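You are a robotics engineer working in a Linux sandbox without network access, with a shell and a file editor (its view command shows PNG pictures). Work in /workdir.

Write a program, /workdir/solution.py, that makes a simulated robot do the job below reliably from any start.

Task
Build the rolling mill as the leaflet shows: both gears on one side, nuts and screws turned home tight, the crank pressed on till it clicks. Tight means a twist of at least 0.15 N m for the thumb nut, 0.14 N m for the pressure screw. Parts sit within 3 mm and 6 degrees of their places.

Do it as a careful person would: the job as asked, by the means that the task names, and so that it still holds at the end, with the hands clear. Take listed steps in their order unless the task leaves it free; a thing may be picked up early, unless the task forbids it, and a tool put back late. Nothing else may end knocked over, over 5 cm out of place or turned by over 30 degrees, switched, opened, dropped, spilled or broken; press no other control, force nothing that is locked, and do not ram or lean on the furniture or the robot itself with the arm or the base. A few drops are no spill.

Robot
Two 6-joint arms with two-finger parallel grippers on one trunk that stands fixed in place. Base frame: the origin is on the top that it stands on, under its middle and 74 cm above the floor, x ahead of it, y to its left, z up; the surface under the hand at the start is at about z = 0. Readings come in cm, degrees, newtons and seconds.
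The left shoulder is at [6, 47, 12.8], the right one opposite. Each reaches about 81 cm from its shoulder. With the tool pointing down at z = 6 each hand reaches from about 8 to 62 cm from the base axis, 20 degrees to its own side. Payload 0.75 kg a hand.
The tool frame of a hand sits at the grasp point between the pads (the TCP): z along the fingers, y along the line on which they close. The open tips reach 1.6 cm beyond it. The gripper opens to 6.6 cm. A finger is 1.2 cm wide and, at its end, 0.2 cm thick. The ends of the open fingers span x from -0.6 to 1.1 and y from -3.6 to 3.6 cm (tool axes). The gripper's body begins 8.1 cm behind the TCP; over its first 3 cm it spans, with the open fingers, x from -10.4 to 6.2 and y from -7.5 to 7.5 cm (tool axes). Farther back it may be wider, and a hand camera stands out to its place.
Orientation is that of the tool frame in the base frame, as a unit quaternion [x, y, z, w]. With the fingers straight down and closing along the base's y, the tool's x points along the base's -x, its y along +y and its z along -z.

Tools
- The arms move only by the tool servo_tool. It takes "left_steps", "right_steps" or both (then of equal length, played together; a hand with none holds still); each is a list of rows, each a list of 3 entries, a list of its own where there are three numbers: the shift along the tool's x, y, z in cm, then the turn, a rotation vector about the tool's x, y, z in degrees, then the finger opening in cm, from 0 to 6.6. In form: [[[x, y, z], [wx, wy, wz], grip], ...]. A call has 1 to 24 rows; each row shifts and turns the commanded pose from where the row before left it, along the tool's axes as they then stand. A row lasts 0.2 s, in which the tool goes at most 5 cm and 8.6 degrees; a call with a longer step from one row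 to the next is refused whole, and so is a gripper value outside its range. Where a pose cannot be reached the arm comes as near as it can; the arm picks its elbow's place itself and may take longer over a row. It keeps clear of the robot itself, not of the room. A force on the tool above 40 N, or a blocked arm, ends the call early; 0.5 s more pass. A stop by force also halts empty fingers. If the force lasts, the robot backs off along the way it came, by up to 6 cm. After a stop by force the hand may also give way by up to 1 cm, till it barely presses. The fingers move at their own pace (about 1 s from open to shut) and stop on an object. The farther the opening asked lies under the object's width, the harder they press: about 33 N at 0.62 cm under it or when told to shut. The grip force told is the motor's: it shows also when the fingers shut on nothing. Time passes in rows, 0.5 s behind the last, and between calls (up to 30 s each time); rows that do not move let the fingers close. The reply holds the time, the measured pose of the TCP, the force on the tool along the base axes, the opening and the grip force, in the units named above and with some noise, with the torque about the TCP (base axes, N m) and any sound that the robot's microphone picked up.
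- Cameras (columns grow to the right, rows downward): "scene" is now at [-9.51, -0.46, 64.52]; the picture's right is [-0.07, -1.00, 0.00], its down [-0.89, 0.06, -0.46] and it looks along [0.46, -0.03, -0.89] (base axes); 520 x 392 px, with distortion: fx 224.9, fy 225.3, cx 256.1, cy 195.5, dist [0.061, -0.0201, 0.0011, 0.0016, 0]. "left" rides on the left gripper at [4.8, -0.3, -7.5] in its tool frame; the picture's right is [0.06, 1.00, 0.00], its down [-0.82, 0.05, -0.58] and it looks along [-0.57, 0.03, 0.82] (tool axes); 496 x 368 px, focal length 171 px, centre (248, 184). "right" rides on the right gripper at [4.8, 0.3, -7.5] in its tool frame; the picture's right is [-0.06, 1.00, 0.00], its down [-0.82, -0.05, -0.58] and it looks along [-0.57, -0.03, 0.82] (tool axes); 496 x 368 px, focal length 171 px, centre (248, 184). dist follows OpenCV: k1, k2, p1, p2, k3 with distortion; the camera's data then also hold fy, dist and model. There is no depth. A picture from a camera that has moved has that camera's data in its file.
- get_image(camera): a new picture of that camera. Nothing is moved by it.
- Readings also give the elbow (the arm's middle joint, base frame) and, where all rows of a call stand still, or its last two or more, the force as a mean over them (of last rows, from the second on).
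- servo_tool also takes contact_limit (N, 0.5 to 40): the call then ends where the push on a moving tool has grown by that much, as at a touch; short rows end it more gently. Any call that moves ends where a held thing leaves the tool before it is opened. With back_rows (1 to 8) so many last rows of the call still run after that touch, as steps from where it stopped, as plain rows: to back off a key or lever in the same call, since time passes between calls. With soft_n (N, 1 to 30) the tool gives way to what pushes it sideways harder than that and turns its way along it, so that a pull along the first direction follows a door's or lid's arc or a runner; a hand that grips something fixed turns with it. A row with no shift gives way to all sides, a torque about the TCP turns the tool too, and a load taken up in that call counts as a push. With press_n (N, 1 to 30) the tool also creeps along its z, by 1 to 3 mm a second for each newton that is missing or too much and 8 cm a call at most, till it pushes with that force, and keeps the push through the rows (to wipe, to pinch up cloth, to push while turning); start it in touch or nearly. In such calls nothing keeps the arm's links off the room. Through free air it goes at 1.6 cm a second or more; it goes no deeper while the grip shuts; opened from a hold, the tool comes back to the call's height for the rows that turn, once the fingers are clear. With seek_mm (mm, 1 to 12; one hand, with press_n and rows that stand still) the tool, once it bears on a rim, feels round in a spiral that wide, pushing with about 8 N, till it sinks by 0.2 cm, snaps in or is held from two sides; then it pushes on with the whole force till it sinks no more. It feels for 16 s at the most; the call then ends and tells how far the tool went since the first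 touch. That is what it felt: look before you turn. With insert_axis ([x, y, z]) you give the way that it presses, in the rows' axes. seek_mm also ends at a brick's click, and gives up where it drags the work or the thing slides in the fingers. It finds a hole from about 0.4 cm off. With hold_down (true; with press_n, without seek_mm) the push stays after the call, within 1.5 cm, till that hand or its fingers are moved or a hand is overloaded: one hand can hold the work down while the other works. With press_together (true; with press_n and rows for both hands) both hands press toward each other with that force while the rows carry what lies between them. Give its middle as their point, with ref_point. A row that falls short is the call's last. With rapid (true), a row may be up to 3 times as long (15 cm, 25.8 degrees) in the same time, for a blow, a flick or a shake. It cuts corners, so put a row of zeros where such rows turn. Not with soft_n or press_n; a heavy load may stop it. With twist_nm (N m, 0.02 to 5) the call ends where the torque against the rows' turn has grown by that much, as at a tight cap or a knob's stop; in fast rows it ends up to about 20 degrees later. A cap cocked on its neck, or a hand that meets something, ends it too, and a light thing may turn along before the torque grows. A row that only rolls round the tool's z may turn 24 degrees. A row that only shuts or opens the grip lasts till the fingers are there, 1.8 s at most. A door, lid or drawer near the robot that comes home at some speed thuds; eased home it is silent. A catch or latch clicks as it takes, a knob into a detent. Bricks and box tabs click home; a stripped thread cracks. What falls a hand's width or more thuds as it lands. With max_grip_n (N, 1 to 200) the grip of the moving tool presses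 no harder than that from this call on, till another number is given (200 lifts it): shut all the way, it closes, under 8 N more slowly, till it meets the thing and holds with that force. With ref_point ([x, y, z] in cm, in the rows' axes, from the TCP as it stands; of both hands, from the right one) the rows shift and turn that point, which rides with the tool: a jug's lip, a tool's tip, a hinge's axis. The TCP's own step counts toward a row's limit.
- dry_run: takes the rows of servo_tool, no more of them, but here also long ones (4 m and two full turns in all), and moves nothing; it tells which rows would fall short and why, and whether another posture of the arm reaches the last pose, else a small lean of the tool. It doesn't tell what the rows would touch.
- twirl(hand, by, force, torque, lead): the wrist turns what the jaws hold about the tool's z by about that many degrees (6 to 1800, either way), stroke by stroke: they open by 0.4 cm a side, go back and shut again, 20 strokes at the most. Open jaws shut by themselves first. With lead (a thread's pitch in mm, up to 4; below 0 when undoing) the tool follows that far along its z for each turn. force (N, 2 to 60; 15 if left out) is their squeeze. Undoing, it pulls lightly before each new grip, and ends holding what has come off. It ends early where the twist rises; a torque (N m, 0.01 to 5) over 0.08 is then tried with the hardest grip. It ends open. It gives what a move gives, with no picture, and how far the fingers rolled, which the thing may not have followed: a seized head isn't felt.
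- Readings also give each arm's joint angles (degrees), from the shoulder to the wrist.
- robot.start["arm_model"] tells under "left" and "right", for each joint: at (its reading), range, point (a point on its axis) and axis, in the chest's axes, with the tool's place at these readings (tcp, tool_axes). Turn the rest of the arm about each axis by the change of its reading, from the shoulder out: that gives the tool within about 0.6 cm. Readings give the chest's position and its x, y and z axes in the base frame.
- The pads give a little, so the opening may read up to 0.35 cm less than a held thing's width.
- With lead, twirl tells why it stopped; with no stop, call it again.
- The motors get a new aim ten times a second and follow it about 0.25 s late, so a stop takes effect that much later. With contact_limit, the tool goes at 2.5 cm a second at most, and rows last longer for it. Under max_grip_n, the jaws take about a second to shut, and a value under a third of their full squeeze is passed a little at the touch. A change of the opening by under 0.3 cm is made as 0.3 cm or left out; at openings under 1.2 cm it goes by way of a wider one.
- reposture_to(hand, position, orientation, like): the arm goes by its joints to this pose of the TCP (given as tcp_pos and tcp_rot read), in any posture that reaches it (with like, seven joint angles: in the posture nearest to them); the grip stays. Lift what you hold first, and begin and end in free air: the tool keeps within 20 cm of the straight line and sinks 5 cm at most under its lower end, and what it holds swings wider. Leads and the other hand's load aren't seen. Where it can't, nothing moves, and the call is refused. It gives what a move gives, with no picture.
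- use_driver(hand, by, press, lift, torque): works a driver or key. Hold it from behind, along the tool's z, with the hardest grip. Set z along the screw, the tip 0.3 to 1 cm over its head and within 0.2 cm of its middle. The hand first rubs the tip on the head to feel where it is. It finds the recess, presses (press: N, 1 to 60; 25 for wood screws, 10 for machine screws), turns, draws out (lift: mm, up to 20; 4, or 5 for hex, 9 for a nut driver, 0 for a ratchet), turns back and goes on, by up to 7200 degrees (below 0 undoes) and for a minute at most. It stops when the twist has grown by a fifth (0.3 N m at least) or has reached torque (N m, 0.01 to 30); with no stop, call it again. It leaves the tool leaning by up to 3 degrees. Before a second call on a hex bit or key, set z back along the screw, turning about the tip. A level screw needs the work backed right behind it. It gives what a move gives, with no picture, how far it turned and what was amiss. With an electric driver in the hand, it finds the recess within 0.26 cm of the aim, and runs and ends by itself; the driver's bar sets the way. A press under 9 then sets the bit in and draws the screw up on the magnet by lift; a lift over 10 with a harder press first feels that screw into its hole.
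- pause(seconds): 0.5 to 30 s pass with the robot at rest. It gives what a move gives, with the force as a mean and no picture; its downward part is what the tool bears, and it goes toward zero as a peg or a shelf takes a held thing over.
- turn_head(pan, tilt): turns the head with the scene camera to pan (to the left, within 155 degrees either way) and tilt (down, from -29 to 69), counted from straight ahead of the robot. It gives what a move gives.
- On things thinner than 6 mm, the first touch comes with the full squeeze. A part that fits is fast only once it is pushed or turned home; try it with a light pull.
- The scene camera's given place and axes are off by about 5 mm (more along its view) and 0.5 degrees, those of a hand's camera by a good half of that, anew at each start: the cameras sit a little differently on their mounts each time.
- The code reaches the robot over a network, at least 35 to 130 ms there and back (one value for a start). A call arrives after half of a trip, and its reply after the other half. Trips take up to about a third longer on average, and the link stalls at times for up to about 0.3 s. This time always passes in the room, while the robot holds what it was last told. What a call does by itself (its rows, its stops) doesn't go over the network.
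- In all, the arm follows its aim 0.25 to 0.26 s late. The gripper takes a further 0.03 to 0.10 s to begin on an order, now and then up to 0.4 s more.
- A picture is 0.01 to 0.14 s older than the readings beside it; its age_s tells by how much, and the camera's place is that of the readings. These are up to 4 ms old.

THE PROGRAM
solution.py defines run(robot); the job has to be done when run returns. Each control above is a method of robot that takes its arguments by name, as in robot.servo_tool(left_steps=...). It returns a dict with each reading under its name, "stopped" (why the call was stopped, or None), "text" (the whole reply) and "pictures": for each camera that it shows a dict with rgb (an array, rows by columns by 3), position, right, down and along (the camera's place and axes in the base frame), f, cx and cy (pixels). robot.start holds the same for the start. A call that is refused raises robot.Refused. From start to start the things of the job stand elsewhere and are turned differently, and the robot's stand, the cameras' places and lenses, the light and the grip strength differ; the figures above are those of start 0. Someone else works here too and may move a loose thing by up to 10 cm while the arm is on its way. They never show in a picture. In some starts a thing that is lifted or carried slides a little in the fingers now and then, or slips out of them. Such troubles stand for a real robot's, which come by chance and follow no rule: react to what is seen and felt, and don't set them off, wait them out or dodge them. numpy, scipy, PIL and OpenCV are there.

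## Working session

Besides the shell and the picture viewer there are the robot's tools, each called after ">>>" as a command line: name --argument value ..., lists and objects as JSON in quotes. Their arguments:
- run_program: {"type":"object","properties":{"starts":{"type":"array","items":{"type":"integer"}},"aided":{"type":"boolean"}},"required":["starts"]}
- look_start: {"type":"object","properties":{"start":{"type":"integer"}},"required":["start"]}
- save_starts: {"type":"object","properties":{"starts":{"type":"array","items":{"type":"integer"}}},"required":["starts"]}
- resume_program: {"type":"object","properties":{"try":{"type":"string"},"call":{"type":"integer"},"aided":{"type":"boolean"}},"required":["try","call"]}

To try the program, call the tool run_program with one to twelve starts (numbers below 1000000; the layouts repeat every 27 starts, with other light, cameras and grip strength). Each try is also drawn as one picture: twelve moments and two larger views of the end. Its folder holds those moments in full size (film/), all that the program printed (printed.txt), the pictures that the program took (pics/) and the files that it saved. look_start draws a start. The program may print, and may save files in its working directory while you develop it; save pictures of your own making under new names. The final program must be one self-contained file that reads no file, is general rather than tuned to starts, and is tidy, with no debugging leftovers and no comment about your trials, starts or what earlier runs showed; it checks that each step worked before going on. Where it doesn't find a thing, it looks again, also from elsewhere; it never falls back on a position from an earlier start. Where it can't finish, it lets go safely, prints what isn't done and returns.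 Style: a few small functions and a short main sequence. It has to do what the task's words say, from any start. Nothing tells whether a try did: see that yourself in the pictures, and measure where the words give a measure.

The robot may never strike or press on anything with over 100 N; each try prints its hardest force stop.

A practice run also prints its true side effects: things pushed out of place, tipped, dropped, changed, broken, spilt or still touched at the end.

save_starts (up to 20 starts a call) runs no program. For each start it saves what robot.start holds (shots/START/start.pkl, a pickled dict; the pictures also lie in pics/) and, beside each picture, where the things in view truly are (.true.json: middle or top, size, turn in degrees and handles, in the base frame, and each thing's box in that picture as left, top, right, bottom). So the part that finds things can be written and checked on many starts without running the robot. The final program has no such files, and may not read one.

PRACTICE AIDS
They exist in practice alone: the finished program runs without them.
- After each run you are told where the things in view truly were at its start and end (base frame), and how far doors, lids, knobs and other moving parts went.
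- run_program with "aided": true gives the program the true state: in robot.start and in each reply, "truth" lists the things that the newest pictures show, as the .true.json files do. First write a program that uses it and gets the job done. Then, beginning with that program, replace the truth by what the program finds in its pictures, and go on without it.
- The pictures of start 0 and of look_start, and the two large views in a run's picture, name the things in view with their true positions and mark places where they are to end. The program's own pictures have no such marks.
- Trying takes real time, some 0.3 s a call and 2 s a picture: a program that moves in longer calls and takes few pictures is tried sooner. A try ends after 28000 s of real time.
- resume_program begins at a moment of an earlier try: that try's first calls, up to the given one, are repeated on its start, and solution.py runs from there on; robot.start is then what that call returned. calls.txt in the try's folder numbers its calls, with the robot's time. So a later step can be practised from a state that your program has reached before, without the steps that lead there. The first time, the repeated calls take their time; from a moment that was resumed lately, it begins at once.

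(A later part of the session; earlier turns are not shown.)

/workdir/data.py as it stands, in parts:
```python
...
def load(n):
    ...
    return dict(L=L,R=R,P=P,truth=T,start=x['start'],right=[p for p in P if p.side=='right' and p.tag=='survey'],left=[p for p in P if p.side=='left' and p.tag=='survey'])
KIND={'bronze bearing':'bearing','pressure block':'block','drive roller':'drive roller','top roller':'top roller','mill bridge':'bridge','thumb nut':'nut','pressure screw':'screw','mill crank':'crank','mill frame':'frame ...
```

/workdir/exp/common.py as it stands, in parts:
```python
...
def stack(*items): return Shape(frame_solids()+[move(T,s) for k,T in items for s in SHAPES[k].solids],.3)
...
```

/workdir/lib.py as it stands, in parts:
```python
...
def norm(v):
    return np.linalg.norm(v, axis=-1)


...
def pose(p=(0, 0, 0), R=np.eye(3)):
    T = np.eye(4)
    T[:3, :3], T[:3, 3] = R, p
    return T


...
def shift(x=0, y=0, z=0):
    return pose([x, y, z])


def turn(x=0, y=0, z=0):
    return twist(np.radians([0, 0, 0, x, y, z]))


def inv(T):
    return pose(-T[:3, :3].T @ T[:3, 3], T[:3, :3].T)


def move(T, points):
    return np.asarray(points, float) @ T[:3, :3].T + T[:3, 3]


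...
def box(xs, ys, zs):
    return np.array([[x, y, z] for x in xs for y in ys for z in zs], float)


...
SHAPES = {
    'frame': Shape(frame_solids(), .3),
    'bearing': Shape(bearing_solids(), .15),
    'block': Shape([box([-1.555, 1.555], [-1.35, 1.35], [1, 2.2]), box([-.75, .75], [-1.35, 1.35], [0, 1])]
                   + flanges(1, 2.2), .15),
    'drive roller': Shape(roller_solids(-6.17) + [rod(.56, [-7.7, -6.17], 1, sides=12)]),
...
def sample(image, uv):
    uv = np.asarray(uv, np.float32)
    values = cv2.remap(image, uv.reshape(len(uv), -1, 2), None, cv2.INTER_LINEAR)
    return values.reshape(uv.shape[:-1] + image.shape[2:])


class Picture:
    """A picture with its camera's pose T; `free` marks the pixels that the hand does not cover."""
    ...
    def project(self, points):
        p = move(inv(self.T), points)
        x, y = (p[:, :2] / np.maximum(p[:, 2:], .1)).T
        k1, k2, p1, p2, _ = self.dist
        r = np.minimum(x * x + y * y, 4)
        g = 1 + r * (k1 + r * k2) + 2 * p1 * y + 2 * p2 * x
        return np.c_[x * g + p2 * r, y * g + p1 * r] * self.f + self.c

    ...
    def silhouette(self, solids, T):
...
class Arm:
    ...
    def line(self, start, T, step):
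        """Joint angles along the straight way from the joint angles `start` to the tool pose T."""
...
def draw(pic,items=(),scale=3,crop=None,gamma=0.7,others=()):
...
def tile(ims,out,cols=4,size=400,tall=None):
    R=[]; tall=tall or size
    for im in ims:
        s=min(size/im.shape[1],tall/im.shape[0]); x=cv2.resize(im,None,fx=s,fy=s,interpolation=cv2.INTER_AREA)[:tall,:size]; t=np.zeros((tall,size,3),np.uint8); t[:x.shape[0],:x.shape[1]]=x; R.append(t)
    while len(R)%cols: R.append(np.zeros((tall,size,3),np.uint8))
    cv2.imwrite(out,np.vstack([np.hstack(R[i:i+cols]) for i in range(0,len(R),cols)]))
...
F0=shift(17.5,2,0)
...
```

```bash
cd /workdir; cat > t3.py <<'EOF'
from data import *
def tpose(t):
    k=KIND.get(t['name'])
    if k in('bearing','block','nut','bridge','frame') and t['tilt']==0:
        return k,pose(t['centre'])@turn(z=t['yaw']+90)@pose(-SHAPES[k].centre)
    return k,None
def feat(rgb):
    l=np.log(rgb.astype(np.float32)+4); return np.stack([l[...,0]-l[...,2],l[...,0]-l[...,1],l.mean(-1)],-1)
D={}
for n in range(27):
    d=load(n); fb=[t for t in d['truth'] if t['name']=='fittings board'][0]; B=pose([*fb['centre'][:2],0])@turn(z=fb['yaw']+90)
    row=[]
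    for i,p in enumerate(d['right']):
        f=feat(p.smooth); board=p.silhouette([box([-10.5,10.5],[-13,13],[0,.8])],B); bi=p.silhouette([box([-10,10],[-12.5,12.5],[.8])],B)
        tab=p.silhouette([box([-2,45],[-36,-6],[0])],pose())&~cv2.dilate(board,np.ones((9,9)))&p.free
        ref=np.median(f[tab>0],0); row.append(ref); occ=np.zeros_like(board)
        for t in d['truth']:
            if t['name'] in KIND: occ|=p.silhouette([box(*[[-max(t['size'])*.62,max(t['size'])*.62]]*3)],pose(t['centre'])) if t['name']!='mill frame' else p.silhouette(SHAPES['frame'].solids,F0)
            k,T=tpose(t)
            if T is None: continue
            if k!='frame': T=shift(-.03,-.17,.15)@T
            m=cv2.erode(p.silhouette(SHAPES[k].solids,T),np.ones((7,7)))&p.free
            if norm(p.T[:3,3]-T[:3,3])<28: D.setdefault(k,[]).append((f[m>0]-ref)[::3])
        D.setdefault('board',[]).append((f[(bi&~occ&p.free)>0]-ref)[::30]); D.setdefault('table',[]).append((f[(tab&~occ)>0]-ref)[::30])
    row=np.array(row)
    if n%3==0: print(n,np.median(row,0),row.std(0))
D={k:np.vstack(v) for k,v in D.items() if sum(map(len,v))}; pickle.dump(D,open('v/col.pkl','wb'))
ims=[]
for k in ['table','board','bearing','nut','block','frame']:
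    v=D[k]
    for a,b,r in((0,1,[[-2,2.5],[-1.5,1.5]]),(0,2,[[-2,2.5],[-3,1]])):
        H=np.histogram2d(v[:,a],v[:,b],150,r)[0].T[::-1]; H=np.log1p(H/H.max()*1000); im=cv2.applyColorMap((H/H.max()*255).astype(np.uint8),cv2.COLORMAP_INFERNO); im=cv2.resize(im,(300,300))
        for t in np.arange(-3,3,.5):
            x=int((t-r[0][0])/(r[0][1]-r[0][0])*300); y=int(300-(t-r[1][0])/(r[1][1]-r[1][0])*300); c=(255,255,255) if t==0 else (70,70,70)
            cv2.line(im,(x,0),(x,300),c); cv2.line(im,(0,y),(300,y),c)
        cv2.putText(im,k,(5,15),0,.5,(0,255,0)); ims.append(im)
tile(ims[::2]+ims[1::2],'v/a.png',6,300)
EOF
time python3 t3.py
```

```text
0 [0.51 0.21 4.88] [0.02 0.01 0.1 ]
3 [0.51 0.16 4.64] [0.05 0.02 0.14]
6 [0.26 0.09 5.  ] [0.04 0.02 0.08]
9 [0.47 0.17 4.59] [0.06 0.03 0.13]
12 [0.51 0.21 4.64] [0.04 0.02 0.16]
15 [0.4  0.15 4.73] [0.04 0.02 0.11]
18 [0.5  0.2  4.74] [0.03 0.01 0.14]
21 [0.53 0.18 4.81] [0.04 0.02 0.13]
24 [0.41 0.14 4.68] [0.04 0.02 0.16]
real	0m6.091s
user	0m6.060s
sys	0m0.158s
```

View /workdir/v/a.png

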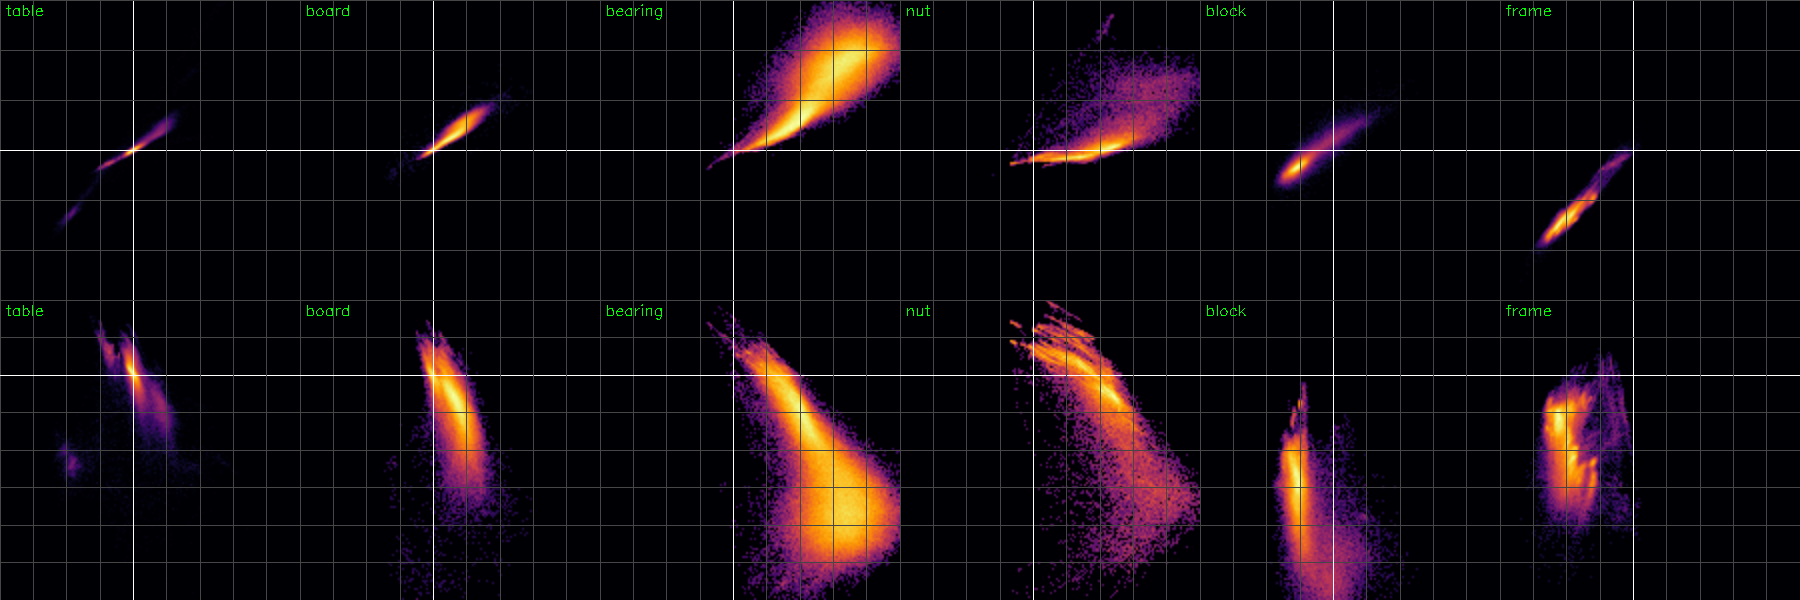

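```bash
cd /workdir; cat > t4.py <<'EOF'
from data import *
def ortho(P,B,xs,ys,z,res=.04):
    gx,gy=np.meshgrid(np.arange(xs[1],xs[0],-res),np.arange(ys[1],ys[0],-res),indexing='ij'); pts=move(B,np.c_[gx.ravel(),gy.ravel(),np.full(gx.size,z)]); S=[]
    for p in P:
        uv=p.project(pts).reshape(gx.shape+(2,)); v=sample(p.rgb.astype(np.float32),uv); ok=(sample(p.free,uv)>0)&(norm(pts-p.T[:3,3])<30).reshape(gx.shape); v[~ok]=np.nan; S.append(v)
    im=np.nan_to_num(np.nanmedian(S,0)); im=(255*(im/255)**.7).astype(np.uint8)[...,::-1].copy()
    for x in range(int(xs[0]),int(xs[1])+1):
        r=int((xs[1]-x)/res); cv2.line(im,(0,r),(12 if x%5 else 25,r),(255,0,0)); cv2.putText(im,str(x),(26,r+4),0,.35,(255,0,0))
    for y in range(int(ys[0]),int(ys[1])+1):
        c=int((ys[1]-y)/res); cv2.line(im,(c,0),(c,12 if y%5 else 25),(255,0,0)); cv2.putText(im,str(y),(c-5,36),0,.35,(255,0,0))
    return im
import warnings; warnings.simplefilter('ignore')
d=load(18); t=[t for t in d['truth'] if t['name']=='fittings board'][0]; B=shift(-.05,-.12,.14)@pose([*t['centre'][:2],0])@turn(z=t['yaw']+90)
a=ortho(d['right'],B,(-12,13),(-14,14),3.0)
d=load(15); t=[t for t in d['truth'] if t['name']=='roller board'][0]; B=shift(0,.18,.1)@pose([*t['centre'][:2],0])@turn(z=t['yaw']+90)
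b=ortho(d['left'],B,(-13,12),(-14,14),3.2); c=ortho(d['left'],B,(-13,12),(-14,14),.8)
tile([a,b,c],'v/a.png',3,700,625)
for n in (15,18,25):
    d=load(n); t=[t for t in d['truth'] if t['name']=='roller board'][0]; B=pose([*t['centre'][:2],0])@turn(z=t['yaw']+90)
    print([move(inv(B),u['centre']) for u in d['truth'] if u['name'] in('drive roller','top roller')])
for n in (2,13,20):
    d=load(n); t=[t for t in d['truth'] if t['name']=='fittings board'][0]; B=pose([*t['centre'][:2],0])@turn(z=t['yaw']+90)
    print([move(inv(B),u['centre']) for u in d['truth'] if u['name'] in('pressure screw','mill crank')])
EOF
time python3 t4.py
```

```text
[array([-8.5 , -0.25,  2.9 ]), array([-2.01,  0.76,  2.9 ])]
[array([-8.49, -0.31,  2.9 ]), array([-2.02,  0.65,  2.9 ])]
[array([-8.53, -0.36,  2.9 ]), array([-1.99,  0.67,  2.9 ])]
[array([9.5, 7.2, 3.8]), array([9.5, 0.8, 3.8]), array([ 7. , -6.2,  2. ])]
[array([9.45, 7.23, 3.8 ]), array([9.48, 0.83, 3.8 ]), array([ 7.02, -6.26,  2.  ])]
[array([9.55, 7.19, 3.8 ]), array([9.46, 0.75, 3.8 ]), array([ 6.98, -6.3 ,  2.  ])]
real	0m3.095s
user	0m3.843s
sys	0m0.479s
```

View /workdir/v/a.png

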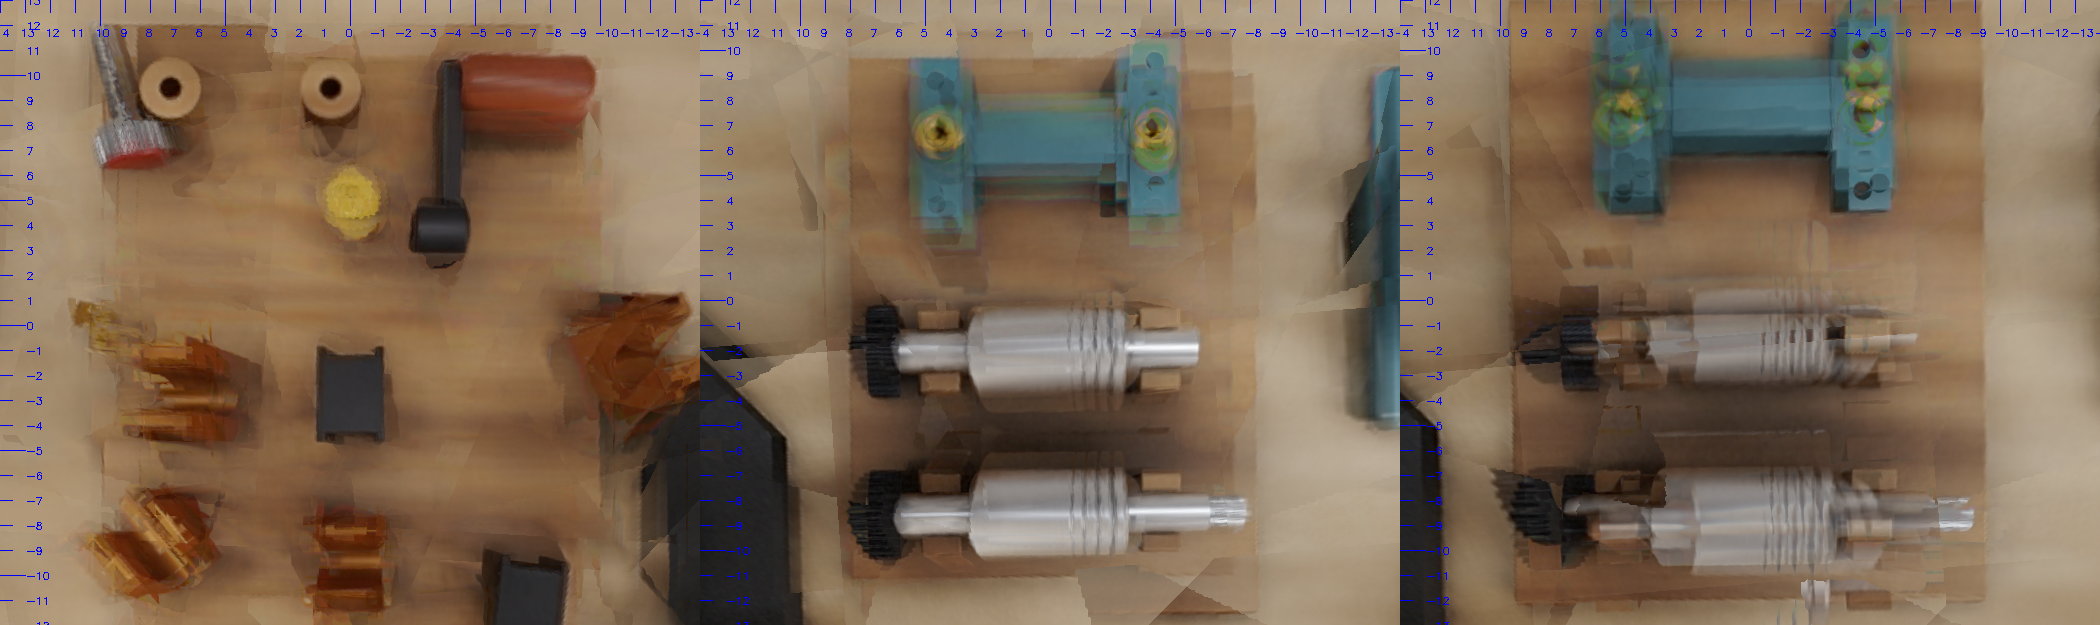

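```bash
cd /workdir; cat > t5.py <<'EOF'
from data import *
ims=[]
def crops(n,name,idx,k,half=4.):
    d=load(n); t=[t for t in d['truth'] if t['name']==name][idx]; c=np.array(t['centre']); print(t)
    P=[p for p in d['right'] if sample(p.free,p.project(c+box(*[[-1.5,1.5]]*3))[:,None]).min()>0]
    for p in sorted(P,key=lambda p:norm(p.T[:3,3]-c))[:k]:
        uv=p.project([c])[0]; r=half*171/((c-p.T[:3,3])@p.T[:3,2]); ims.append(draw(p,(),6,np.r_[uv-r,uv+r].clip(0)))
crops(14,'pressure screw',0,2); crops(6,'pressure screw',0,2); crops(2,'pressure screw',0,2); crops(9,'pressure screw',1,2)
crops(15,'thumb nut',1,2,2.2); crops(14,'thumb nut',0,2,2.2)
d=load(14)
for i in (0,10,8):
    p=d['right'][i]; c=np.array([18.4,-26.5,2]); uv=p.project([c])[0]; r=2.5*171/((c-p.T[:3,3])@p.T[:3,2]); ims.append(draw(p,(),6,np.r_[uv-r,uv+r].clip(0),gamma=.4))
tile(ims,'v/a.png',5,330)
EOF
time python3 t5.py | cut -c1-150
```

```text
{'name': 'pressure screw', 'centre': [34.7, -27.5, 1.5], 'size': [3.0, 3.0, 6.0], 'yaw': 2.0, 'tilt': 90, 'foot_top_z': [0.0, 3.0]}
{'name': 'pressure screw', 'centre': [25.9, -22.6, 1.4], 'size': [3.0, 3.0, 6.0], 'yaw': -77.0, 'tilt': 86, 'foot_top_z': [-0.6, 3.3]}
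{'name': 'pressure screw', 'centre': [24.0, -15.8, 3.8], 'size': [3.0, 3.0, 6.0], 'yaw': 90.0, 'tilt': 0, 'foot_top_z': [0.8, 6.8]}
{'name': 'pressure screw', 'centre': [30.5, -16.1, 3.0], 'size': [3.0, 3.0, 6.0], 'yaw': 28.0, 'tilt': 180, 'foot_top_z': [0.0, 6.0]}
{'name': 'thumb nut', 'centre': [2.7, -34.9, 1.1], 'size': [2.2, 2.2, 1.4], 'yaw': 4.0, 'tilt': 90, 'foot_top_z': [-0.3, 2.4]}
{'name': 'thumb nut', 'centre': [21.7, -11.7, 1.1], 'size': [2.2, 2.2, 1.4], 'yaw': -29.0, 'tilt': 44, 'foot_top_z': [-0.5, 2.6]}
real	0m1.151s
user	0m1.243s
sys	0m0.142s
```

View /workdir/v/a.png

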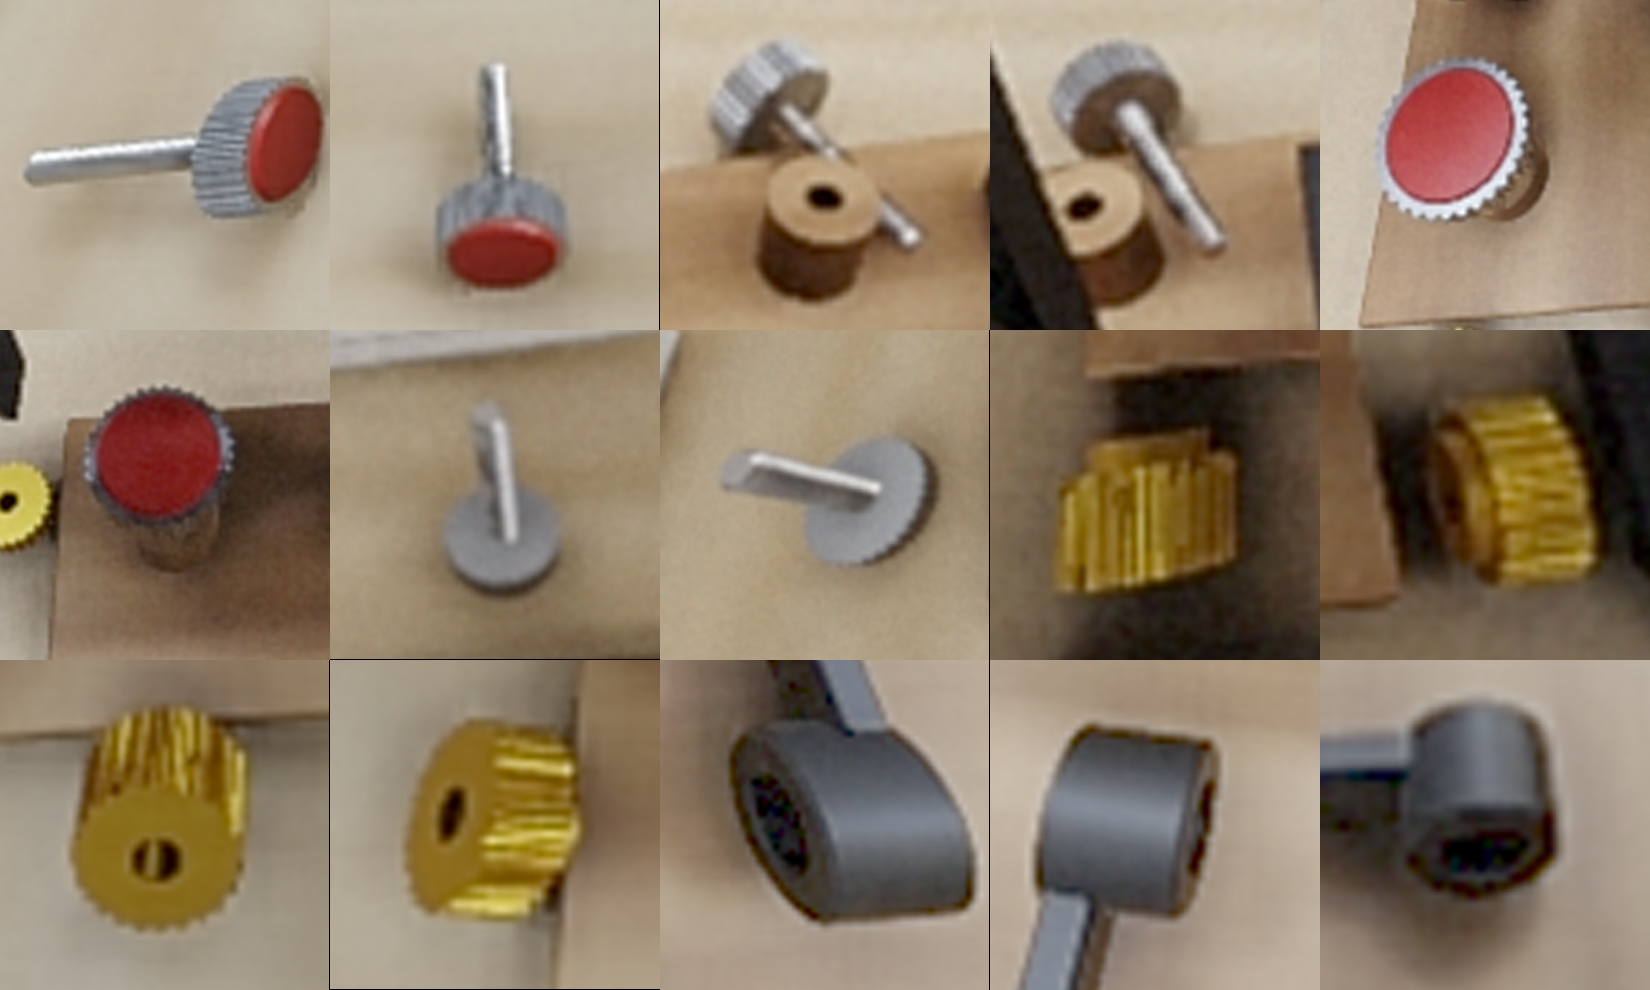

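```bash
cd /workdir; cat > t6.py <<'EOF'
from data import *
def ramp(x,w): return np.clip(.5+x/w,0,1)
def wood(p):
    g=np.mgrid[0:30:.5,-36:36:.5,0:1].reshape(3,-1).T; uv=p.project(g); ok=sample(p.free,uv[:,None])[:,0]>0
    l=np.log(sample(p.smooth,uv[ok][:,None])[:,0]+4); a=l[:,0]-l[:,2]; l=l[(a>.1)&(a<1.2)]; v=l.mean(1)
    return np.median(l[v>np.percentile(v,60)],0)
def mats(p,ref):
    l=np.log(p.smooth+4)-ref; a,b,v=l[...,0]-l[...,2],l[...,0]-l[...,1],l.mean(-1)
    w=a-(.05-.42*np.maximum(v,-1.4))
    warm,cool=ramp(w-.35,.2),ramp(-w-.27,.15)
    yellow=ramp(.33*(a-.6)-b,.1); red=ramp(b-.55*a-.12,.1)*ramp(b-.35,.1); teal=ramp(-b-.38,.1); dark=ramp(-v-.7,.4)
    return dict(bronze=warm*(1-yellow)*(1-red),brass=warm*yellow,red=red,teal=teal,black=cool*(1-teal)*dark,steel=cool*(1-teal)*(1-dark),board=(1-warm)*(1-cool)*ramp(a-.12,.15)*(1-red))
COL=dict(bronze=(0,128,255),brass=(0,255,255),red=(0,0,255),teal=(255,255,0),black=(255,0,255),steel=(255,255,255),board=(60,90,60))
ims=[]
for n,idx in((3,(0,5)),(6,(3,7)),(12,(1,4)),(24,(2,9))):
    d=load(n); s=Picture(d['start']['pictures']['scene'])
    for p,ref in [(d['right'][i],wood(d['right'][3])) for i in idx]+[(d['left'][2],wood(d['left'][2])),(s,wood(s))]:
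        M=mats(p,ref); im=sum(M[k][...,None]*np.array(COL[k]) for k in M).clip(0,255)*p.free[...,None]; im=im.astype(np.uint8)
        ims.append(im if p is s else cv2.rotate(im,cv2.ROTATE_180)); print(n,ref)
tile(ims,'v/a.png',4,496,368)
EOF
time python3 t6.py | cut -c1-150 | uniq
```

```text
3 [4.84 4.67 4.31]
3 [4.89 4.73 4.39]
3 [4.86 4.68 4.33]
6 [5.19 5.08 4.92]
6 [5.1  5.04 4.91]
6 [5.27 5.18 5.04]
12 [4.86 4.62 4.32]
12 [4.91 4.71 4.44]
12 [5.01 4.84 4.58]
24 [4.87 4.69 4.41]
24 [5.01 4.81 4.52]
24 [4.9  4.75 4.49]
real	0m1.256s
user	0m1.232s
sys	0m0.161s
```

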